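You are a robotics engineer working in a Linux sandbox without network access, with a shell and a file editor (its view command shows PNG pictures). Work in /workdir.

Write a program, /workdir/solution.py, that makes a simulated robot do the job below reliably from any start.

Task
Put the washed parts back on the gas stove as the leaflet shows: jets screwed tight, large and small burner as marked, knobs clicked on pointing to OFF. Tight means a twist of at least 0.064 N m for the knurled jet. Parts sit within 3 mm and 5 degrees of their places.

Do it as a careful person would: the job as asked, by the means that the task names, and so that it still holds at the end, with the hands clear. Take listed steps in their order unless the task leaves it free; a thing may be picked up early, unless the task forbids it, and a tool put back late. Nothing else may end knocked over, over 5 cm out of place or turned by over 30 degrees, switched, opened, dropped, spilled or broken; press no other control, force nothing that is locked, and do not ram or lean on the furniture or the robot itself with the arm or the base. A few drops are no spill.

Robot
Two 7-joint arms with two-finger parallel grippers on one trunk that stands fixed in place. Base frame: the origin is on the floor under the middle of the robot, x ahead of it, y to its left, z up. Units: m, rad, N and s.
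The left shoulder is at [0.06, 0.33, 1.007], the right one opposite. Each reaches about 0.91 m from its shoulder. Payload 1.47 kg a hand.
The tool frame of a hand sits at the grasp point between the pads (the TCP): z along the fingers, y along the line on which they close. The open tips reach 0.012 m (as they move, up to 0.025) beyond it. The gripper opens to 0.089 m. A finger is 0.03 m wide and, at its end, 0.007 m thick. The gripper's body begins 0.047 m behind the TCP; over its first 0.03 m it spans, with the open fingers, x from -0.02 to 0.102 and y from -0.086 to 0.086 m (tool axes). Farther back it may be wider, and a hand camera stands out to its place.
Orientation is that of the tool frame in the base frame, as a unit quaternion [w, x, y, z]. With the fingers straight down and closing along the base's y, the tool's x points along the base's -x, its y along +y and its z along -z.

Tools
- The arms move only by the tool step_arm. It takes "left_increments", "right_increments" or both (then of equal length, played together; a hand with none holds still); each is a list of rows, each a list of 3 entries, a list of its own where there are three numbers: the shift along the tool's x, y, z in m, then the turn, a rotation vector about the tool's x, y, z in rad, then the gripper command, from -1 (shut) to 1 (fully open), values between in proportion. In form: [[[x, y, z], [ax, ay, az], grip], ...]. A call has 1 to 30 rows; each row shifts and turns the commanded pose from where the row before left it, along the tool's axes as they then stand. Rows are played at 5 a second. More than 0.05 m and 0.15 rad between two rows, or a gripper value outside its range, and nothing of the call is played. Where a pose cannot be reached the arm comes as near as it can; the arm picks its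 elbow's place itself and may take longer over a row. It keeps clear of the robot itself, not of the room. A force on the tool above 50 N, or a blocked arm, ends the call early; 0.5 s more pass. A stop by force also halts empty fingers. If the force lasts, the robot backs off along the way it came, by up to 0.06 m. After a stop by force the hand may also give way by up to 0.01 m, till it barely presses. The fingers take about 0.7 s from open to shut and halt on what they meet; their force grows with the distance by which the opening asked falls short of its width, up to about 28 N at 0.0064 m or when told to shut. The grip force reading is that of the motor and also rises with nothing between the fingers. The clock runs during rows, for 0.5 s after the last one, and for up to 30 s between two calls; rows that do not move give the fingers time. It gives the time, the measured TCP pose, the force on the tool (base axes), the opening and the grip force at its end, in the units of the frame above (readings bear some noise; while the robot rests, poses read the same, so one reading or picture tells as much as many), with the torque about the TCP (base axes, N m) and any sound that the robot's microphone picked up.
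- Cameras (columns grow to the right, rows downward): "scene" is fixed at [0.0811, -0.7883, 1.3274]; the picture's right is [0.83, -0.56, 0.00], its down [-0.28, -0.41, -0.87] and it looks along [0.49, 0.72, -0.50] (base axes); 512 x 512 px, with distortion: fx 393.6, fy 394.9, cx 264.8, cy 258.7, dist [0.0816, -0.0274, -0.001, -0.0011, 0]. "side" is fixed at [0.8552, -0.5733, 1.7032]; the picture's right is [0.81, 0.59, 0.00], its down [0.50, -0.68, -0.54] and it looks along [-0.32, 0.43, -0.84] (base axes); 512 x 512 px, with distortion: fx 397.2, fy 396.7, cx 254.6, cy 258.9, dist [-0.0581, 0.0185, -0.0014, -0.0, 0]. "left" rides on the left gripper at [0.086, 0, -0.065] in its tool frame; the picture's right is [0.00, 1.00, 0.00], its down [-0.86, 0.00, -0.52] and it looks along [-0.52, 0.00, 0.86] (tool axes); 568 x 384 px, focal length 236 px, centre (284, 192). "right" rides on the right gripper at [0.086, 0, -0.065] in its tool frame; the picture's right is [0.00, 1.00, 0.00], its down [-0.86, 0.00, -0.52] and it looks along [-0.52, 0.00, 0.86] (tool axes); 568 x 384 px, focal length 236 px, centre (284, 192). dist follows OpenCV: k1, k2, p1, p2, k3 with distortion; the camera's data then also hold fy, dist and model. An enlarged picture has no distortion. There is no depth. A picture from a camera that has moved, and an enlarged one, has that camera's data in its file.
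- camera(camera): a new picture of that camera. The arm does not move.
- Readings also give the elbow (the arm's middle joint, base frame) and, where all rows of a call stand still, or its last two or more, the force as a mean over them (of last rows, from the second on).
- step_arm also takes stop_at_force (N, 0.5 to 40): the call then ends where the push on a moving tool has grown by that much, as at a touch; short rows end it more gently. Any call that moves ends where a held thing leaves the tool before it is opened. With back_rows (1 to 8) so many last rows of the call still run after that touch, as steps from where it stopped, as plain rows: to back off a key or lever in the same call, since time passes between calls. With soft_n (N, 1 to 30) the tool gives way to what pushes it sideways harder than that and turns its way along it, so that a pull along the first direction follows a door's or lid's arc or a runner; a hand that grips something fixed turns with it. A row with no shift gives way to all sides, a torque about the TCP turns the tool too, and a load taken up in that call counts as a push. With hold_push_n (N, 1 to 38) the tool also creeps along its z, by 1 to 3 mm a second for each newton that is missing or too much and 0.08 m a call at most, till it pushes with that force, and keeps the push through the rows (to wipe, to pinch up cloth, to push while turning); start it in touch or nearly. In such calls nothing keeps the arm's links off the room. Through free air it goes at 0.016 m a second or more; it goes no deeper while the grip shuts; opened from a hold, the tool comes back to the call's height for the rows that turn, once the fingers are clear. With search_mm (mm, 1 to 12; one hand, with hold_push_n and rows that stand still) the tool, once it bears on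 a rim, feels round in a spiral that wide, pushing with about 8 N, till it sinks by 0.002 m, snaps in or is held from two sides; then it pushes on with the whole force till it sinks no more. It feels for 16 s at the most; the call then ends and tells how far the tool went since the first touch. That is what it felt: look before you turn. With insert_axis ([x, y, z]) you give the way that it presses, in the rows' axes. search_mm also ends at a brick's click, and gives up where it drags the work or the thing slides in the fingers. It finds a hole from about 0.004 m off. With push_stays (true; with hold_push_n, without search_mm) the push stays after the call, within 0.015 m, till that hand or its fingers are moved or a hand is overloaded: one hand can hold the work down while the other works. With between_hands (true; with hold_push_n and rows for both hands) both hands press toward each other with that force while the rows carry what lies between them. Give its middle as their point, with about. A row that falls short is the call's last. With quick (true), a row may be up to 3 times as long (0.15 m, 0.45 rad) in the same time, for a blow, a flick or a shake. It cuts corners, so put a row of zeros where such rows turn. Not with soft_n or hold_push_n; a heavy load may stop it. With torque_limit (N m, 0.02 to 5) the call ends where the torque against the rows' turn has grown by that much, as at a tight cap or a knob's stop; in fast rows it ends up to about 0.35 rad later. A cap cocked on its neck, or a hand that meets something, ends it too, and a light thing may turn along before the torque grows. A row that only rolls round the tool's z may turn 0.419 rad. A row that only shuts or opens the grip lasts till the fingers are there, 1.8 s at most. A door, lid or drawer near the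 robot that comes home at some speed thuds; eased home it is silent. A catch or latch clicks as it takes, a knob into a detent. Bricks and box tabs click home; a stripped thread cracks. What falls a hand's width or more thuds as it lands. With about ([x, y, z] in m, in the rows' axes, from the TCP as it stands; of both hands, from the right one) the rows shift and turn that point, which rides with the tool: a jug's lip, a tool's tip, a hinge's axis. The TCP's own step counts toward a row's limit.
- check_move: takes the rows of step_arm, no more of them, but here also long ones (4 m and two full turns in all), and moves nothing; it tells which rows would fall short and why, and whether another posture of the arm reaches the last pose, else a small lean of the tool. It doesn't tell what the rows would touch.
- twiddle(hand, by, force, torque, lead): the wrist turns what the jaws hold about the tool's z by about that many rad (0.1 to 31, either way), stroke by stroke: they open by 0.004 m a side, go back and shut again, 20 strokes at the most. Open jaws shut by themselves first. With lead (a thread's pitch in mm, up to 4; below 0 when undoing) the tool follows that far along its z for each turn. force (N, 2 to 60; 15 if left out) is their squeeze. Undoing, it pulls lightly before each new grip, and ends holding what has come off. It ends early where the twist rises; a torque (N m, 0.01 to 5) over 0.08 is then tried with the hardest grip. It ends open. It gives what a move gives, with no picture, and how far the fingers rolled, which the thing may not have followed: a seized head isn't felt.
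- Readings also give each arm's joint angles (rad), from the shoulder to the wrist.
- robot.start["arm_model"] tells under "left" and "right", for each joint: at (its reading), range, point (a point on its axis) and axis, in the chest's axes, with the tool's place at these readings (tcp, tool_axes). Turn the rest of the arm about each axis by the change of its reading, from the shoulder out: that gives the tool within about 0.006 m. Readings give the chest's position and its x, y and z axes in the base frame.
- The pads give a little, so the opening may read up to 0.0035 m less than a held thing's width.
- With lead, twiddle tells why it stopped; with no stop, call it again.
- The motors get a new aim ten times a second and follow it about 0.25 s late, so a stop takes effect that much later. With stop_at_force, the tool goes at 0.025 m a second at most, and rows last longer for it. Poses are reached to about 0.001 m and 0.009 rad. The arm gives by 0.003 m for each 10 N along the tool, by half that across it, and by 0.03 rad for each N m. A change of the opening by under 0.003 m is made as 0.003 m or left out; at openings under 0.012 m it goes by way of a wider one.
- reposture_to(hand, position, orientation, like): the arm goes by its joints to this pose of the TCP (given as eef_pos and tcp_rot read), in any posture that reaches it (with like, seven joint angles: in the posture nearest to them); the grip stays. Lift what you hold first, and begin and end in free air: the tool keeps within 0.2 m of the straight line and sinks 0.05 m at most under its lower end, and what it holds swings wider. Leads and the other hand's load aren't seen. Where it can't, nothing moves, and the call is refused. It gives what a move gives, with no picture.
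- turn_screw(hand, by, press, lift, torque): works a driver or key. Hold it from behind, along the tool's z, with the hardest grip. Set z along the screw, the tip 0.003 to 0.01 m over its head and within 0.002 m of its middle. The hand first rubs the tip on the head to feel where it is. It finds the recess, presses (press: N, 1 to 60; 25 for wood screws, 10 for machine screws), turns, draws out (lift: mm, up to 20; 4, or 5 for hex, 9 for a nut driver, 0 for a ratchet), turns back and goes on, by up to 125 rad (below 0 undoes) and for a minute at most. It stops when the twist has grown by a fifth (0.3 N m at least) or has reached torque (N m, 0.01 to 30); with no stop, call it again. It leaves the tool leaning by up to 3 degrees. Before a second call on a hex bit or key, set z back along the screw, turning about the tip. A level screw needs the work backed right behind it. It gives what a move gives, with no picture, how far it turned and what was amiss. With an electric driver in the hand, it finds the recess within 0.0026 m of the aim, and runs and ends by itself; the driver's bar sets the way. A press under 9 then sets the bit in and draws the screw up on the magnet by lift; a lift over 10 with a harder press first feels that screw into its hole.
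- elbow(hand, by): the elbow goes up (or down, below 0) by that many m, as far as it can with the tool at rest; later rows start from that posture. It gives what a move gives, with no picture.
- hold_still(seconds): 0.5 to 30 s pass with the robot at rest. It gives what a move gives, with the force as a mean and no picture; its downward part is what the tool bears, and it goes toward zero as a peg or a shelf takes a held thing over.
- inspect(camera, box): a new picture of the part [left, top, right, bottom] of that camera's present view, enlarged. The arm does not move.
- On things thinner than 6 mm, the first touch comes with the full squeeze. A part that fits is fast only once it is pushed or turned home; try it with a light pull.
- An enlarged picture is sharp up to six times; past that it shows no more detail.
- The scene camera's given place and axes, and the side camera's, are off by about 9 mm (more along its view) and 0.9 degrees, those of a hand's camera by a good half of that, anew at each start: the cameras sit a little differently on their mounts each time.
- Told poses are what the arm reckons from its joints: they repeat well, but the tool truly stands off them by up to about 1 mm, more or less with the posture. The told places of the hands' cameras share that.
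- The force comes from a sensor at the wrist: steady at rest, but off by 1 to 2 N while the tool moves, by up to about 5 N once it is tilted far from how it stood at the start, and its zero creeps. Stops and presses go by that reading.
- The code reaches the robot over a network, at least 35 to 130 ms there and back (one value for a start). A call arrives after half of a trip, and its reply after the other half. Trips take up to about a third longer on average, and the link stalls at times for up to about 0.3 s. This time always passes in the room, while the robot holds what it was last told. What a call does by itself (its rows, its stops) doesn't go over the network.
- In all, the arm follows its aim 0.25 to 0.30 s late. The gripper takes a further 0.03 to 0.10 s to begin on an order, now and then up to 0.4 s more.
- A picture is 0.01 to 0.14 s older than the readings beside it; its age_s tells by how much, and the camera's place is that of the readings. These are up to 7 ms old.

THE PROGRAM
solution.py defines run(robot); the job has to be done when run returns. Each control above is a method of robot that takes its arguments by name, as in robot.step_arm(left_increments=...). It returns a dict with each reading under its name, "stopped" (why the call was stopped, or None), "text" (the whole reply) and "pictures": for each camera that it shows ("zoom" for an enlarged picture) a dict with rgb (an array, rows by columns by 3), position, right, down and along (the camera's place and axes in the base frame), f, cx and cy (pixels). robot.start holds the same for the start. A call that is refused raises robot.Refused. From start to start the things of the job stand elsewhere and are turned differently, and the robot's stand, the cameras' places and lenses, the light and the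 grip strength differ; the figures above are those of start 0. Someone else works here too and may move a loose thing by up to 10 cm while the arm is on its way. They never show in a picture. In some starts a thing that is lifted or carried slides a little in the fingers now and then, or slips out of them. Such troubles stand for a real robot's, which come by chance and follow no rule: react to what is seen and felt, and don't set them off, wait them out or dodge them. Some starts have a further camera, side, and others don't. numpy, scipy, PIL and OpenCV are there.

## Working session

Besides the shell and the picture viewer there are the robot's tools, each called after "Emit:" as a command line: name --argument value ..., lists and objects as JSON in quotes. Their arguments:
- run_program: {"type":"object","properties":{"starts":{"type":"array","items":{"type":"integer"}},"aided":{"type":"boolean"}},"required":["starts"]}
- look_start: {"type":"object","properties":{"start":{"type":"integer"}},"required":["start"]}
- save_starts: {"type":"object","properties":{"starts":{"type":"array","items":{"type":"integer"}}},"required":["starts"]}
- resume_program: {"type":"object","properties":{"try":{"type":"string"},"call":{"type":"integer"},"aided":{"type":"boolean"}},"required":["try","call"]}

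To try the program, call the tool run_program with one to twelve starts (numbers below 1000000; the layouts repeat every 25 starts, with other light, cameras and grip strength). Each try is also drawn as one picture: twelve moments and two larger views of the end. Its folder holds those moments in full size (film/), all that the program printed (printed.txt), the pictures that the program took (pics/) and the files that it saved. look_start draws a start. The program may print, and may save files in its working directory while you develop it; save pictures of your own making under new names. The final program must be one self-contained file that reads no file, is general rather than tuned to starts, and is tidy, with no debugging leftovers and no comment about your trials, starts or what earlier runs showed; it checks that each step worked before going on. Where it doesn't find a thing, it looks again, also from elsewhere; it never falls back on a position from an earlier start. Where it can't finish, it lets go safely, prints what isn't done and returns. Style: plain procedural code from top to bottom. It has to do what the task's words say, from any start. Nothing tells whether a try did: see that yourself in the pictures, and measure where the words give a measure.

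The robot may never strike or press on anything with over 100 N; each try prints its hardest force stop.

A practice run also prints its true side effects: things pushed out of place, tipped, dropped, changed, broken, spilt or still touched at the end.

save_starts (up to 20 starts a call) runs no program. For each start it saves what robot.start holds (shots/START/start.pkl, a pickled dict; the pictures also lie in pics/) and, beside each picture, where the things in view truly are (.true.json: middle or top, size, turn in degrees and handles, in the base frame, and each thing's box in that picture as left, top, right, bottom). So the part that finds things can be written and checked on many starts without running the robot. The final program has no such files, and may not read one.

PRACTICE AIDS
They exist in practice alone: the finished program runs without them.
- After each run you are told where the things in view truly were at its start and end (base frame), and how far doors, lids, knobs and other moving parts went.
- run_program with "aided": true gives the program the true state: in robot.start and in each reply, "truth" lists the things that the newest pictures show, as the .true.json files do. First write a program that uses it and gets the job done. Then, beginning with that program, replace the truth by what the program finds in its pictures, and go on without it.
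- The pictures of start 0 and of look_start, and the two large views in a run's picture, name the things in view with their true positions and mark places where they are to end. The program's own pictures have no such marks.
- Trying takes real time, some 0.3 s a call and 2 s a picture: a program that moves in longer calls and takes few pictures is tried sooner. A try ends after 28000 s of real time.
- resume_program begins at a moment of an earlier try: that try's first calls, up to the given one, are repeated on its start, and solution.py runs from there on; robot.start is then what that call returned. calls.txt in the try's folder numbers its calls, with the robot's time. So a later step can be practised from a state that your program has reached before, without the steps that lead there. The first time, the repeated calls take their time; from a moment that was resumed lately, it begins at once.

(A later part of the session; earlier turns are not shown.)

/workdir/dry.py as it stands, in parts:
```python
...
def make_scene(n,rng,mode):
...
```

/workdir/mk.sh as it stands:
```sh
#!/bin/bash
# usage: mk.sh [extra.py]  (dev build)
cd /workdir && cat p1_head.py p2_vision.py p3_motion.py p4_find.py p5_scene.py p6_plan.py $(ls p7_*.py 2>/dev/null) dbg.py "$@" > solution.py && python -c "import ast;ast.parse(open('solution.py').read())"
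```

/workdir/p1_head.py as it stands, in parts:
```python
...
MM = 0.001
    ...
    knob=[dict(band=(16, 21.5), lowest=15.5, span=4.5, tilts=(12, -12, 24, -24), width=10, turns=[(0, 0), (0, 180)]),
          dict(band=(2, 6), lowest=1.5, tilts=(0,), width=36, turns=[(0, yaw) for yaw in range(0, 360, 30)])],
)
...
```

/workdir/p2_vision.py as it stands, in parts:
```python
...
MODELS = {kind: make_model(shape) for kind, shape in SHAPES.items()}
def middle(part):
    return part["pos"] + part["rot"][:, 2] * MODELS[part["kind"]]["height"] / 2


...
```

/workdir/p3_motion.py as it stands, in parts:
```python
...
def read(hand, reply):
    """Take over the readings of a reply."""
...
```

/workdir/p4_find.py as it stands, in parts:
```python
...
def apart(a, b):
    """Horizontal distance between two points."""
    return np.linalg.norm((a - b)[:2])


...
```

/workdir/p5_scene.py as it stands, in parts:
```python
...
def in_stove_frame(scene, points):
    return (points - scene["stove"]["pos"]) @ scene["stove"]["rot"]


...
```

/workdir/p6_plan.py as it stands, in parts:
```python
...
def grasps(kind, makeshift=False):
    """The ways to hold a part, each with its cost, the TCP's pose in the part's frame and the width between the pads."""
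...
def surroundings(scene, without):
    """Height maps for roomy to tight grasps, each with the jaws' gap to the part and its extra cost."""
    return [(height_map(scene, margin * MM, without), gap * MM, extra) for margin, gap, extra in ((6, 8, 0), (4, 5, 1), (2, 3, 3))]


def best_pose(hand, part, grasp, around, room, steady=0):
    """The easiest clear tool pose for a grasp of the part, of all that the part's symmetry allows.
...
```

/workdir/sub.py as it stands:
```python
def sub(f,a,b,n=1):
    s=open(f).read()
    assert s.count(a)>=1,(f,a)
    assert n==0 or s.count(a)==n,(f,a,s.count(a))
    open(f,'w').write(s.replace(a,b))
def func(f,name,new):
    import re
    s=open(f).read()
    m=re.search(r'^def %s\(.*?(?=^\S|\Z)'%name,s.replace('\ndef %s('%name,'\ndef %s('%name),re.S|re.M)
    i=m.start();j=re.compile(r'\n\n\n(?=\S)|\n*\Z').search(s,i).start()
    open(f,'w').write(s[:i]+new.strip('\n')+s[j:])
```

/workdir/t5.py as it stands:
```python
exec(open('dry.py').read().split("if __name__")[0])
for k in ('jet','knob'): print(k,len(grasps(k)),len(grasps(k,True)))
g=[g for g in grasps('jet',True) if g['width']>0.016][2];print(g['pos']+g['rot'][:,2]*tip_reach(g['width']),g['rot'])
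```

```bash
cd /workdir && cat > t6.py <<'E'
exec(open('dry.py').read().split("if __name__")[0])
for seed,k,x in ((135,'jet',-0.257),(107,'jet',-0.26),(122,'knob',-0.183),(113,'jet',-0.258),(120,'jet',-0.256),(225,'knob',-0.194)):
    sc=make_scene(seed%18,np.random.default_rng(seed),1)
    p=min((p for p in sc['parts'] if p['kind']==k),key=lambda p:abs(in_stove_frame(sc,middle(p))[0]-x))
    print(seed,k,in_stove_frame(sc,middle(p)),'near',sorted((round(apart(middle(p),middle(q))-MODELS[q['kind']]['radius'],3),q['kind']) for q in sc['parts'] if q is not p)[:2])
    ar=surroundings(sc,[p]);free=[(dict(a[0],heights=a[0]['heights']*0-1),a[1],a[2]) for a in ar]
    for ms in (False,True):
        for name,a in (('real',ar),('free',free)):
            c=[(best_pose(h,p,g,a,0.9*MM)['cost'],round(g['width'],4)) for g in grasps(k,ms) for h in sc['hands']]
            print('   ',ms,name,{w:(int(sum(np.isfinite(x) for x,v in c if v==w)),round(float(min(x for x,v in c if v==w)),1)) for w in {v for _,v in c}})
E
python t6.py
```

```text
135 jet [-0.257  0.175 -0.061] near [(np.float64(0.022), 'knob'), (np.float64(0.027), 'knob')]
    False real {0.015: (0, inf)}
    False free {0.015: (164, 0.1)}
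    True real {0.015: (0, inf), 0.0175: (0, inf)}
    True free {0.015: (240, 0.1), 0.0175: (30, 0.7)}
107 jet [-0.26  -0.015 -0.061] near [(np.float64(0.036), 'knob'), (np.float64(0.115), 'knob')]
    False real {0.015: (0, inf)}
    False free {0.015: (142, 0.2)}
    True real {0.015: (0, inf), 0.0175: (0, inf)}
    True free {0.015: (240, 0.2), 0.0175: (30, 0.3)}
122 knob [-0.183 -0.108 -0.047] near [(np.float64(0.071), 'knob'), (np.float64(0.086), 'jet')]
    False real {0.01: (0, inf)}
    False free {0.01: (20, 0.3)}
    True real {0.036: (0, inf), 0.01: (0, inf)}
    True free {0.036: (55, 0.0), 0.01: (60, 0.1)}
113 jet [-0.258 -0.185 -0.059] near [(np.float64(0.021), 'knob'), (np.float64(0.071), 'dish')]
    False real {0.015: (0, inf)}
    False free {0.015: (132, 0.0)}
    True real {0.015: (0, inf), 0.0175: (0, inf)}
    True free {0.015: (80, 0.0), 0.0175: (0, inf)}
120 jet [-0.256 -0.101 -0.061] near [(np.float64(0.026), 'knob'), (np.float64(0.143), 'dish')]
    False real {0.015: (0, inf)}
    False free {0.015: (147, 0.8)}
    True real {0.015: (0, inf), 0.0175: (0, inf)}
    True free {0.015: (180, 0.6), 0.0175: (30, 0.0)}
225 knob [-0.194  0.098 -0.047] near [(np.float64(0.09), 'jet'), (np.float64(0.14), 'knob')]
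    False real {0.01: (32, 0.0)}
    False free {0.01: (40, 0.0)}
    True real {0.036: (14, 0.0), 0.01: (42, 0.0)}
    True free {0.036: (109, 0.0), 0.01: (60, 0.0)}
```

```bash
cd /workdir && python - <<'E'
from sub import *
sub('p1_head.py','dict(band=(2, 6), lowest=1.5, tilts=(0,), width=36,','dict(band=(2, 6), lowest=1.2, tilts=(0, 12), width=36,')
E
python t5.py | head -2; ./mk.sh; export OMP_NUM_THREADS=1; time python dry.py 0 15 16
```

```text
jet 146 175
knob 20 100
real	0m11.485s
user	0m11.140s
sys	0m0.340s
```

Emit:
run_program --starts '[18,19,20,21,22,23,24,40]' --aided false

```text
start 18: the program ran to its end; ended at 1446 s after 815 calls; force stops 0; side effects: none; picture: runs/026_start18/film.png
truly, at the start (base frame, m): gas stove middle [0.619, -0.06, 0.787], turned -90.0 degrees; drip dish middle [0.485, 0.23, 0.756], turned -90.0 degrees; large burner base middle [0.695, -0.49, 0.767], turned -90.0 degrees; large flame ring middle [0.589, 0.393, 0.755], turned 170.0 degrees; large burner cap middle [0.48, -0.49, 0.756], turned -90.0 degrees; pan support middle [0.665, 0.235, 0.782], turned -90.0 degrees; drip dish middle [0.447, -0.355, 0.756], turned -66.0 degrees; small burner base middle [0.695, 0.37, 0.767], turned -90.0 degrees; small flame ring middle [0.581, -0.508, 0.755], turned -28.0 degrees; small burner cap middle [0.44, 0.357, 0.756], turned 117.0 degrees; pan support middle [0.665, -0.355, 0.782], turned -90.0 degrees; knurled jet middle [0.457, -0.234, 0.759], turned 40.0 degrees; gas knob middle [0.442, 0.065, 0.761], turned -160.0 degrees; knurled jet middle [0.438, 0.137, 0.759], turned 109.0 degrees; gas knob middle [0.424, -0.15, 0.761], turned 16.0 degrees; draining board middle [0.58, -0.06,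 0.748], turned -90.0 degrees
truly, at the end (base frame, m): gas stove middle [0.618, -0.06, 0.787], turned -90.0 degrees; drip dish middle [0.649, 0.032, 0.814], turned -105.0 degrees; large burner base middle [0.648, 0.032, 0.828], turned -45.0 degrees; large flame ring middle [0.649, 0.031, 0.846], turned 140.0 degrees; large burner cap middle [0.649, 0.031, 0.852], turned -34.0 degrees; pan support middle [0.649, 0.032, 0.84], turned -89.0 degrees; drip dish middle [0.649, -0.153, 0.814], turned -79.0 degrees; small burner base middle [0.648, -0.153, 0.828], turned 180.0 degrees; small flame ring middle [0.648, -0.152, 0.846], turned 0.0 degrees; small burner cap middle [0.648, -0.152, 0.852], turned 41.0 degrees; pan support middle [0.649, -0.154, 0.84], turned 0.0 degrees; knurled jet middle [0.648, -0.152, 0.825], turned 39.0 degrees; gas knob middle [0.522, -0.014, 0.821], turned -90.0 degrees; knurled jet middle [0.648, 0.032, 0.825], turned 108.0 degrees; gas knob middle [0.522, -0.106, 0.821], turned -90.0 degrees; cross handle middle [0.665, 0.545, 0.748], turned -70.0 degrees
Trying again: the right arm was stopped on its way
All parts are back on the stove.

start 19: the program ran to its end; ended at 1457 s after 814 calls; force stops 0; side effects: none; picture: runs/026_start19/film.png
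truly, at the start (base frame, m): gas stove middle [0.619, -0.11, 0.787], turned -90.0 degrees; drip dish middle [0.485, 0.18, 0.756], turned -90.0 degrees; large burner base middle [0.611, -0.561, 0.767], turned -120.0 degrees; large flame ring middle [0.62, 0.322, 0.755], turned 139.0 degrees; large burner cap middle [0.48, -0.54, 0.756], turned -90.0 degrees; pan support middle [0.665, 0.185, 0.782], turned -90.0 degrees; drip dish middle [0.485, -0.4, 0.756], turned -90.0 degrees; small burner base middle [0.715, 0.33, 0.767], turned 68.0 degrees; small flame ring middle [0.39, -0.56, 0.751], turned 92.0 degrees; small burner cap middle [0.522, 0.305, 0.756], turned 92.0 degrees; pan support middle [0.781, -0.439, 0.779], turned -110.0 degrees; knurled jet middle [0.47, -0.111, 0.759], turned -176.0 degrees; gas knob middle [0.433, -0.197, 0.761], turned -83.0 degrees; knurled jet middle [0.467, -0.279, 0.759], turned -141.0 degrees; gas knob middle [0.398, -0.248, 0.758], turned -79.0 degrees; draining board middle [0.58, -0.11, 0.748], turned -90.0 degrees
truly, at the end (base frame, m): gas stove middle [0.619, -0.11, 0.787], turned -90.0 degrees; drip dish middle [0.65, -0.017, 0.814], turned -120.0 degrees; large burner base middle [0.649, -0.017, 0.828], turned -76.0 degrees; large flame ring middle [0.649, -0.018, 0.846], turned 94.0 degrees; large burner cap middle [0.65, -0.018, 0.852], turned -14.0 degrees; pan support middle [0.65, -0.016, 0.84], turned -90.0 degrees; drip dish middle [0.65, -0.201, 0.814], turned -91.0 degrees; small burner base middle [0.649, -0.202, 0.828], turned 54.0 degrees; small flame ring middle [0.65, -0.202, 0.846], turned 137.0 degrees; small burner cap middle [0.649, -0.202, 0.852], turned 78.0 degrees; pan support middle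 [0.648, -0.2, 0.84], turned -90.0 degrees; knurled jet middle [0.649, -0.018, 0.825], turned -146.0 degrees; gas knob middle [0.523, -0.064, 0.821], turned -90.0 degrees; knurled jet middle [0.649, -0.202, 0.825], turned -126.0 degrees; gas knob middle [0.523, -0.156, 0.821], turned -90.0 degrees; cross handle middle [0.665, 0.495, 0.748], turned -70.0 degrees
Trying again: the large base is not where it was
All parts are back on the stove.

start 20: the program ran to its end; ended at 1282 s after 755 calls; force stops 0; side effects: none; picture: runs/026_start20/film.png
truly, at the start (base frame, m): gas stove middle [0.719, -0.11, 0.787], turned -90.0 degrees; drip dish middle [0.585, 0.18, 0.756], turned -90.0 degrees; large burner base middle [0.823, -0.548, 0.767], turned -63.0 degrees; large flame ring middle [0.69, 0.32, 0.755], turned -90.0 degrees; large burner cap middle [0.608, -0.525, 0.756], turned -129.0 degrees; pan support middle [0.765, 0.185, 0.782], turned -90.0 degrees; drip dish middle [0.585, -0.4, 0.756], turned -90.0 degrees; small burner base middle [0.766, 0.313, 0.767], turned 36.0 degrees; small flame ring middle [0.734, -0.55, 0.755], turned -19.0 degrees; small burner cap middle [0.549, 0.339, 0.756], turned 44.0 degrees; pan support middle [0.765, -0.405, 0.782], turned -90.0 degrees; knurled jet middle [0.557, -0.06, 0.759], turned -134.0 degrees; gas knob middle [0.517, 0.004, 0.761], turned -72.0 degrees; knurled jet middle [0.493, -0.089, 0.749], turned 72.0 degrees; gas knob middle [0.509, -0.198, 0.761], turned -138.0 degrees
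truly, at the end (base frame, m): gas stove middle [0.718, -0.11, 0.787], turned -90.0 degrees; drip dish middle [0.749, -0.018, 0.814], turned -88.0 degrees; large burner base middle [0.748, -0.018, 0.828], turned -17.0 degrees; large flame ring middle [0.748, -0.017, 0.846], turned -165.0 degrees; large burner cap middle [0.748, -0.016, 0.852], turned -24.0 degrees; pan support middle [0.765, 0.185, 0.782], turned -90.0 degrees; drip dish middle [0.748, -0.202, 0.814], turned -76.0 degrees; small burner base middle [0.749, -0.201, 0.828], turned 66.0 degrees; small flame ring middle [0.749, -0.202, 0.846], turned 12.0 degrees; small burner cap middle [0.549, 0.339, 0.756], turned 44.0 degrees; pan support middle [0.765, -0.405, 0.782], turned -90.0 degrees; knurled jet middle [0.748, -0.018, 0.825], turned -109.0 degrees; gas knob middle [0.517, 0.004, 0.761], turned -72.0 degrees; knurled jet middle [0.748, -0.202, 0.825], turned 88.0 degrees; gas knob middle [0.509, -0.198, 0.761], turned -138.0 degrees
Trying again: the right arm was stopped on its way
Trying again: the right arm was stopped on its way
Trying again: there is no room to take the small cap
Trying again: there is no room to take the small cap
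Stopped: the small cap could not be put in its place
Not done: small cap on the right, support on the left, support on the right, knob on the left, knob on the right

start 21: the program ran to its end; ended at 1599 s after 881 calls; force stops 0; side effects: none; picture: runs/026_start21/film.png
truly, at the start (base frame, m): gas stove middle [0.719, -0.11, 0.787], turned -90.0 degrees; drip dish middle [0.585, 0.18, 0.756], turned -90.0 degrees; large burner base middle [0.848, -0.527, 0.767], turned 4.0 degrees; large flame ring middle [0.654, 0.33, 0.755], turned 171.0 degrees; large burner cap middle [0.635, -0.556, 0.756], turned -56.0 degrees; pan support middle [0.765, 0.185, 0.782], turned -90.0 degrees; drip dish middle [0.585, -0.4, 0.756], turned -90.0 degrees; small burner base middle [0.812, 0.307, 0.767], turned 180.0 degrees; small flame ring middle [0.499, -0.528, 0.753], turned -85.0 degrees; small burner cap middle [0.537, 0.331, 0.756], turned 120.0 degrees; pan support middle [0.765, -0.405, 0.782], turned -90.0 degrees; knurled jet middle [0.515, -0.208, 0.759], turned 125.0 degrees; gas knob middle [0.521, 0.027, 0.761], turned 111.0 degrees; knurled jet middle [0.537, 0.087, 0.759], turned -78.0 degrees; gas knob middle [0.536, -0.04, 0.761], turned 1.0 degrees
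truly, at the end (base frame, m): gas stove middle [0.719, -0.11, 0.787], turned -90.0 degrees; drip dish middle [0.75, -0.017, 0.814], turned -107.0 degrees; large burner base middle [0.75, -0.018, 0.828], turned 34.0 degrees; large flame ring middle [0.751, -0.018, 0.846], turned -160.0 degrees; large burner cap middle [0.751, -0.018, 0.852], turned -56.0 degrees; pan support middle [0.75, -0.017, 0.84], turned -90.0 degrees; drip dish middle [0.75, -0.202, 0.814], turned -76.0 degrees; small burner base middle [0.75, -0.201, 0.828], turned -180.0 degrees; small flame ring middle [0.75, -0.201, 0.846], turned -147.0 degrees; small burner cap middle [0.75, -0.201, 0.852], turned 88.0 degrees; pan support middle [0.75, -0.201, 0.84], turned 1.0 degrees; knurled jet middle [0.749, -0.202, 0.825], turned 118.0 degrees; gas knob middle [0.623, -0.064, 0.821], turned -90.0 degrees; knurled jet middle [0.749, -0.018, 0.825], turned -48.0 degrees; gas knob middle [0.623, -0.156, 0.821], turned -91.0 degrees
Trying again: there is no room to take the small cap
Trying again: there is no room to take the small cap
All parts are back on the stove.

start 22: the program ran to its end; ended at 1401 s after 773 calls; force stops 0; side effects: none; picture: runs/026_start22/film.png
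truly, at the start (base frame, m): gas stove middle [0.674, -0.011, 0.787], turned -91.0 degrees; drip dish middle [0.545, 0.281, 0.756], turned -91.0 degrees; large burner base middle [0.765, -0.453, 0.767], turned -178.0 degrees; large flame ring middle [0.762, 0.434, 0.755], turned 64.0 degrees; large burner cap middle [0.449, -0.45, 0.755], turned 141.0 degrees; pan support middle [0.725, 0.283, 0.782], turned -91.0 degrees; drip dish middle [0.536, -0.299, 0.756], turned -91.0 degrees; small burner base middle [0.563, 0.427, 0.767], turned -119.0 degrees; small flame ring middle [0.639, -0.441, 0.755], turned -91.0 degrees; small burner cap middle [0.479, 0.435, 0.756], turned -38.0 degrees; pan support middle [0.716, -0.307, 0.782], turned -91.0 degrees; knurled jet middle [0.465, -0.033, 0.757], turned 82.0 degrees; gas knob middle [0.473, 0.115, 0.761], turned -24.0 degrees; knurled jet middle [0.453, 0.194, 0.749], turned -148.0 degrees; gas knob middle [0.448, -0.15, 0.757], turned -42.0 degrees
truly, at the end (base frame, m): gas stove middle [0.674, -0.011, 0.787], turned -91.0 degrees; drip dish middle [0.706, 0.08, 0.814], turned -121.0 degrees; large burner base middle [0.705, 0.08, 0.828], turned -119.0 degrees; large flame ring middle [0.706, 0.08, 0.846], turned 32.0 degrees; large burner cap middle [0.706, 0.08, 0.852], turned -25.0 degrees; pan support middle [0.706, 0.08, 0.84], turned -91.0 degrees; drip dish middle [0.703, -0.104, 0.814], turned -91.0 degrees; small burner base middle [0.702, -0.103, 0.828], turned 135.0 degrees; small flame ring middle [0.702, -0.103, 0.846], turned -46.0 degrees; small burner cap middle [0.702, -0.103, 0.852], turned -9.0 degrees; pan support middle [0.703, -0.104, 0.84], turned -90.0 degrees; knurled jet middle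 [0.702, -0.104, 0.825], turned -93.0 degrees; gas knob middle [0.579, 0.036, 0.821], turned -91.0 degrees; knurled jet middle [0.705, 0.08, 0.825], turned -118.0 degrees; gas knob middle [0.577, -0.056, 0.821], turned -92.0 degrees
All parts are back on the stove.

start 23: the program ran to its end; ended at 1444 s after 803 calls; force stops 0; side effects: none; picture: runs/026_start23/film.png
truly, at the start (base frame, m): gas stove middle [0.669, -0.01, 0.787], turned -90.0 degrees; drip dish middle [0.535, 0.28, 0.756], turned -90.0 degrees; large burner base middle [0.798, -0.436, 0.767], turned 159.0 degrees; large flame ring middle [0.454, 0.442, 0.755], turned -93.0 degrees; large burner cap middle [0.566, -0.435, 0.756], turned 157.0 degrees; pan support middle [0.715, 0.285, 0.782], turned -90.0 degrees; drip dish middle [0.535, -0.3, 0.756], turned -90.0 degrees; small burner base middle [0.657, 0.411, 0.767], turned 36.0 degrees; small flame ring middle [0.64, -0.44, 0.755], turned -90.0 degrees; small burner cap middle [0.53, 0.42, 0.756], turned -90.0 degrees; pan support middle [0.715, -0.305, 0.782], turned -90.0 degrees; knurled jet middle [0.5, -0.079, 0.759], turned 156.0 degrees; gas knob middle [0.447, 0.043, 0.758], turned -59.0 degrees; knurled jet middle [0.422, 0.098, 0.749], turned -12.0 degrees; gas knob middle [0.472, 0.152, 0.761], turned 102.0 degrees; draining board middle [0.63, -0.01, 0.748], turned -90.0 degrees
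truly, at the end (base frame, m): gas stove middle [0.669, -0.01, 0.787], turned -90.0 degrees; drip dish middle [0.699, 0.083, 0.814], turned -89.0 degrees; large burner base middle [0.699, 0.083, 0.828], turned -156.0 degrees; large flame ring middle [0.699, 0.084, 0.846], turned -29.0 degrees; large burner cap middle [0.699, 0.084, 0.852], turned -97.0 degrees; pan support middle [0.7, 0.083, 0.84], turned -90.0 degrees; drip dish middle [0.699, -0.101, 0.814], turned -89.0 degrees; small burner base middle [0.699, -0.101, 0.828], turned -54.0 degrees; small flame ring middle [0.7, -0.101, 0.846], turned -59.0 degrees; small burner cap middle [0.701, -0.101, 0.852], turned -59.0 degrees; pan support middle [0.7, -0.101, 0.84], turned -89.0 degrees; knurled jet middle [0.699, -0.102, 0.825], turned 157.0 degrees; gas knob middle [0.573, -0.056, 0.821], turned -89.0 degrees; knurled jet middle [0.699, 0.082, 0.825], turned -78.0 degrees; gas knob middle [0.573, 0.036, 0.821], turned -90.0 degrees
All parts are back on the stove.

start 24: the program ran to its end; ended at 1420 s after 790 calls; force stops 0; side effects: none; picture: runs/026_start24/film.png
truly, at the start (base frame, m): gas stove middle [0.719, -0.01, 0.787], turned -90.0 degrees; drip dish middle [0.585, 0.28, 0.756], turned -90.0 degrees; large burner base middle [0.772, -0.453, 0.767], turned 167.0 degrees; large flame ring middle [0.611, 0.41, 0.755], turned -52.0 degrees; large burner cap middle [0.518, -0.439, 0.756], turned -114.0 degrees; pan support middle [0.765, 0.285, 0.782], turned -90.0 degrees; drip dish middle [0.593, -0.295, 0.756], turned 89.0 degrees; small burner base middle [0.767, 0.413, 0.767], turned -170.0 degrees; small flame ring middle [0.609, -0.464, 0.755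], turned -131.0 degrees; small burner cap middle [0.51, 0.418, 0.756], turned -6.0 degrees; pan support middle [0.756, -0.31, 0.782], turned 179.0 degrees; knurled jet middle [0.549, 0.187, 0.759], turned 76.0 degrees; gas knob middle [0.497, 0.141, 0.758], turned -80.0 degrees; knurled jet middle [0.551, 0.071, 0.759], turned 10.0 degrees; gas knob middle [0.545, -0.092, 0.761], turned -47.0 degrees; draining board middle [0.68, -0.01, 0.748], turned -90.0 degrees
truly, at the end (base frame, m): gas stove middle [0.718, -0.01, 0.787], turned -90.0 degrees; drip dish middle [0.749, 0.082, 0.814], turned -134.0 degrees; large burner base middle [0.749, 0.082, 0.828], turned -178.0 degrees; large flame ring middle [0.75, 0.082, 0.846], turned -37.0 degrees; large burner cap middle [0.75, 0.081, 0.852], turned -143.0 degrees; pan support middle [0.749, 0.083, 0.84], turned -90.0 degrees; drip dish middle [0.748, -0.103, 0.814], turned 75.0 degrees; small burner base middle [0.748, -0.101, 0.828], turned 115.0 degrees; small flame ring middle [0.749, -0.101, 0.846], turned -146.0 degrees; small burner cap middle [0.749, -0.101, 0.852], turned 40.0 degrees; pan support middle [0.749, -0.102, 0.84], turned -180.0 degrees; knurled jet middle [0.748, 0.082, 0.825], turned 107.0 degrees; gas knob middle [0.622, 0.036, 0.821], turned -90.0 degrees; knurled jet middle [0.748, -0.102, 0.825], turned 10.0 degrees; gas knob middle [0.622, -0.056, 0.821], turned -90.0 degrees
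Trying again: no way was found to take hold of the small cap
Trying again: no way was found to take hold of the small cap
Trying again: no way was found to take hold of the small cap
Trying again: no way was found to take hold of the small cap
Stopped: the small cap could not be put in its place
Not done: small cap on the right

start 40: the program ran to its end; ended at 1368 s after 777 calls; force stops 0; side effects: none; picture: runs/026_start40/film.png
truly, at the start (base frame, m): gas stove middle [0.669, -0.01, 0.787], turned -90.0 degrees; drip dish middle [0.535, 0.28, 0.756], turned -90.0 degrees; large burner base middle [0.689, -0.436, 0.767], turned 143.0 degrees; large flame ring middle [0.669, 0.441, 0.755], turned -113.0 degrees; large burner cap middle [0.53, -0.44, 0.756], turned -90.0 degrees; pan support middle [0.715, 0.285, 0.782], turned -90.0 degrees; drip dish middle [0.535, -0.3, 0.756], turned -90.0 degrees; small burner base middle [0.745, 0.42, 0.767], turned -90.0 degrees; small flame ring middle [0.599, -0.455, 0.755], turned 90.0 degrees; small burner cap middle [0.564, 0.414, 0.756], turned 179.0 degrees; pan support middle [0.715, -0.305, 0.782], turned -90.0 degrees; knurled jet middle [0.505, -0.062, 0.759], turned 144.0 degrees; gas knob middle [0.446, 0.38, 0.758], turned 92.0 degrees; knurled jet middle [0.445, 0.12, 0.749], turned 18.0 degrees; gas knob middle [0.445, -0.184, 0.757], turned -16.0 degrees; cross handle middle [0.715, 0.595, 0.748], turned -70.0 degrees
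truly, at the end (base frame, m): gas stove middle [0.668, -0.01, 0.787], turned -90.0 degrees; drip dish middle [0.7, 0.082, 0.814], turned -90.0 degrees; large burner base middle [0.699, 0.082, 0.828], turned 144.0 degrees; large flame ring middle [0.699, 0.082, 0.846], turned -157.0 degrees; large burner cap middle [0.699, 0.082, 0.852], turned -119.0 degrees; pan support middle [0.7, 0.081, 0.84], turned -90.0 degrees; drip dish middle [0.698, -0.102, 0.814], turned -89.0 degrees; small burner base middle [0.698, -0.103, 0.828], turned -91.0 degrees; small flame ring middle [0.699, -0.103, 0.846], turned 135.0 degrees; small burner cap middle [0.699, -0.104, 0.852], turned 74.0 degrees; pan support middle [0.698, -0.103, 0.84], turned -90.0 degrees; knurled jet middle [0.698, -0.102, 0.825], turned 141.0 degrees; gas knob middle [0.573, 0.036, 0.821], turned -90.0 degrees; knurled jet middle [0.699, 0.082, 0.825], turned 45.0 degrees; gas knob middle [0.572, -0.056, 0.821], turned -89.0 degrees
All parts are back on the stove.
```

```bash
cd /workdir && ls && wc -l p*.py dbg.py solution.py && ls runs | tail -30
```

```text
ba.py
ba2.py
body.py
col.py
dbg.py
det.py
dry.py
dry_a.txt
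dry_b.txt
dv.py
dv2.py
exp.py
exp2.py
exp3.py
idn.py
kfit.py
lg.sh
lib0.py
mk.sh
mont.py
mounts.pkl
off.py
old_p7.txt
p1_head.py
p2_vision.py
p3_motion.py
p4_find.py
p5_scene.py
p6_plan.py
p7_handle.py
pics
ptest.py
ql.sh
rh.py
runs
shots
sol_021.py
solution.py
st.py
st2.py
start0
sub.py
t1.py
t2.py
t3.py
t4.py
t5.py
t6.py
tr.py
v0.py
   103 p1_head.py
   311 p2_vision.py
   245 p3_motion.py
   110 p4_find.py
   193 p5_scene.py
   152 p6_plan.py
   485 p7_handle.py
    41 ptest.py
    54 dbg.py
  1653 solution.py
  3347 total
019_start0
019_start1
019_start11
019_start8
020_start0
020_start1
020_start11
020_start2
020_start3
020_start4
020_start6
020_start8
021_start12
021_start13
021_start14
021_start15
021_start16
021_start17
023_start12
024_start12
025_start13
026_start18
026_start19
026_start20
026_start21
026_start22
026_start23
026_start24
026_start40
tmp
```

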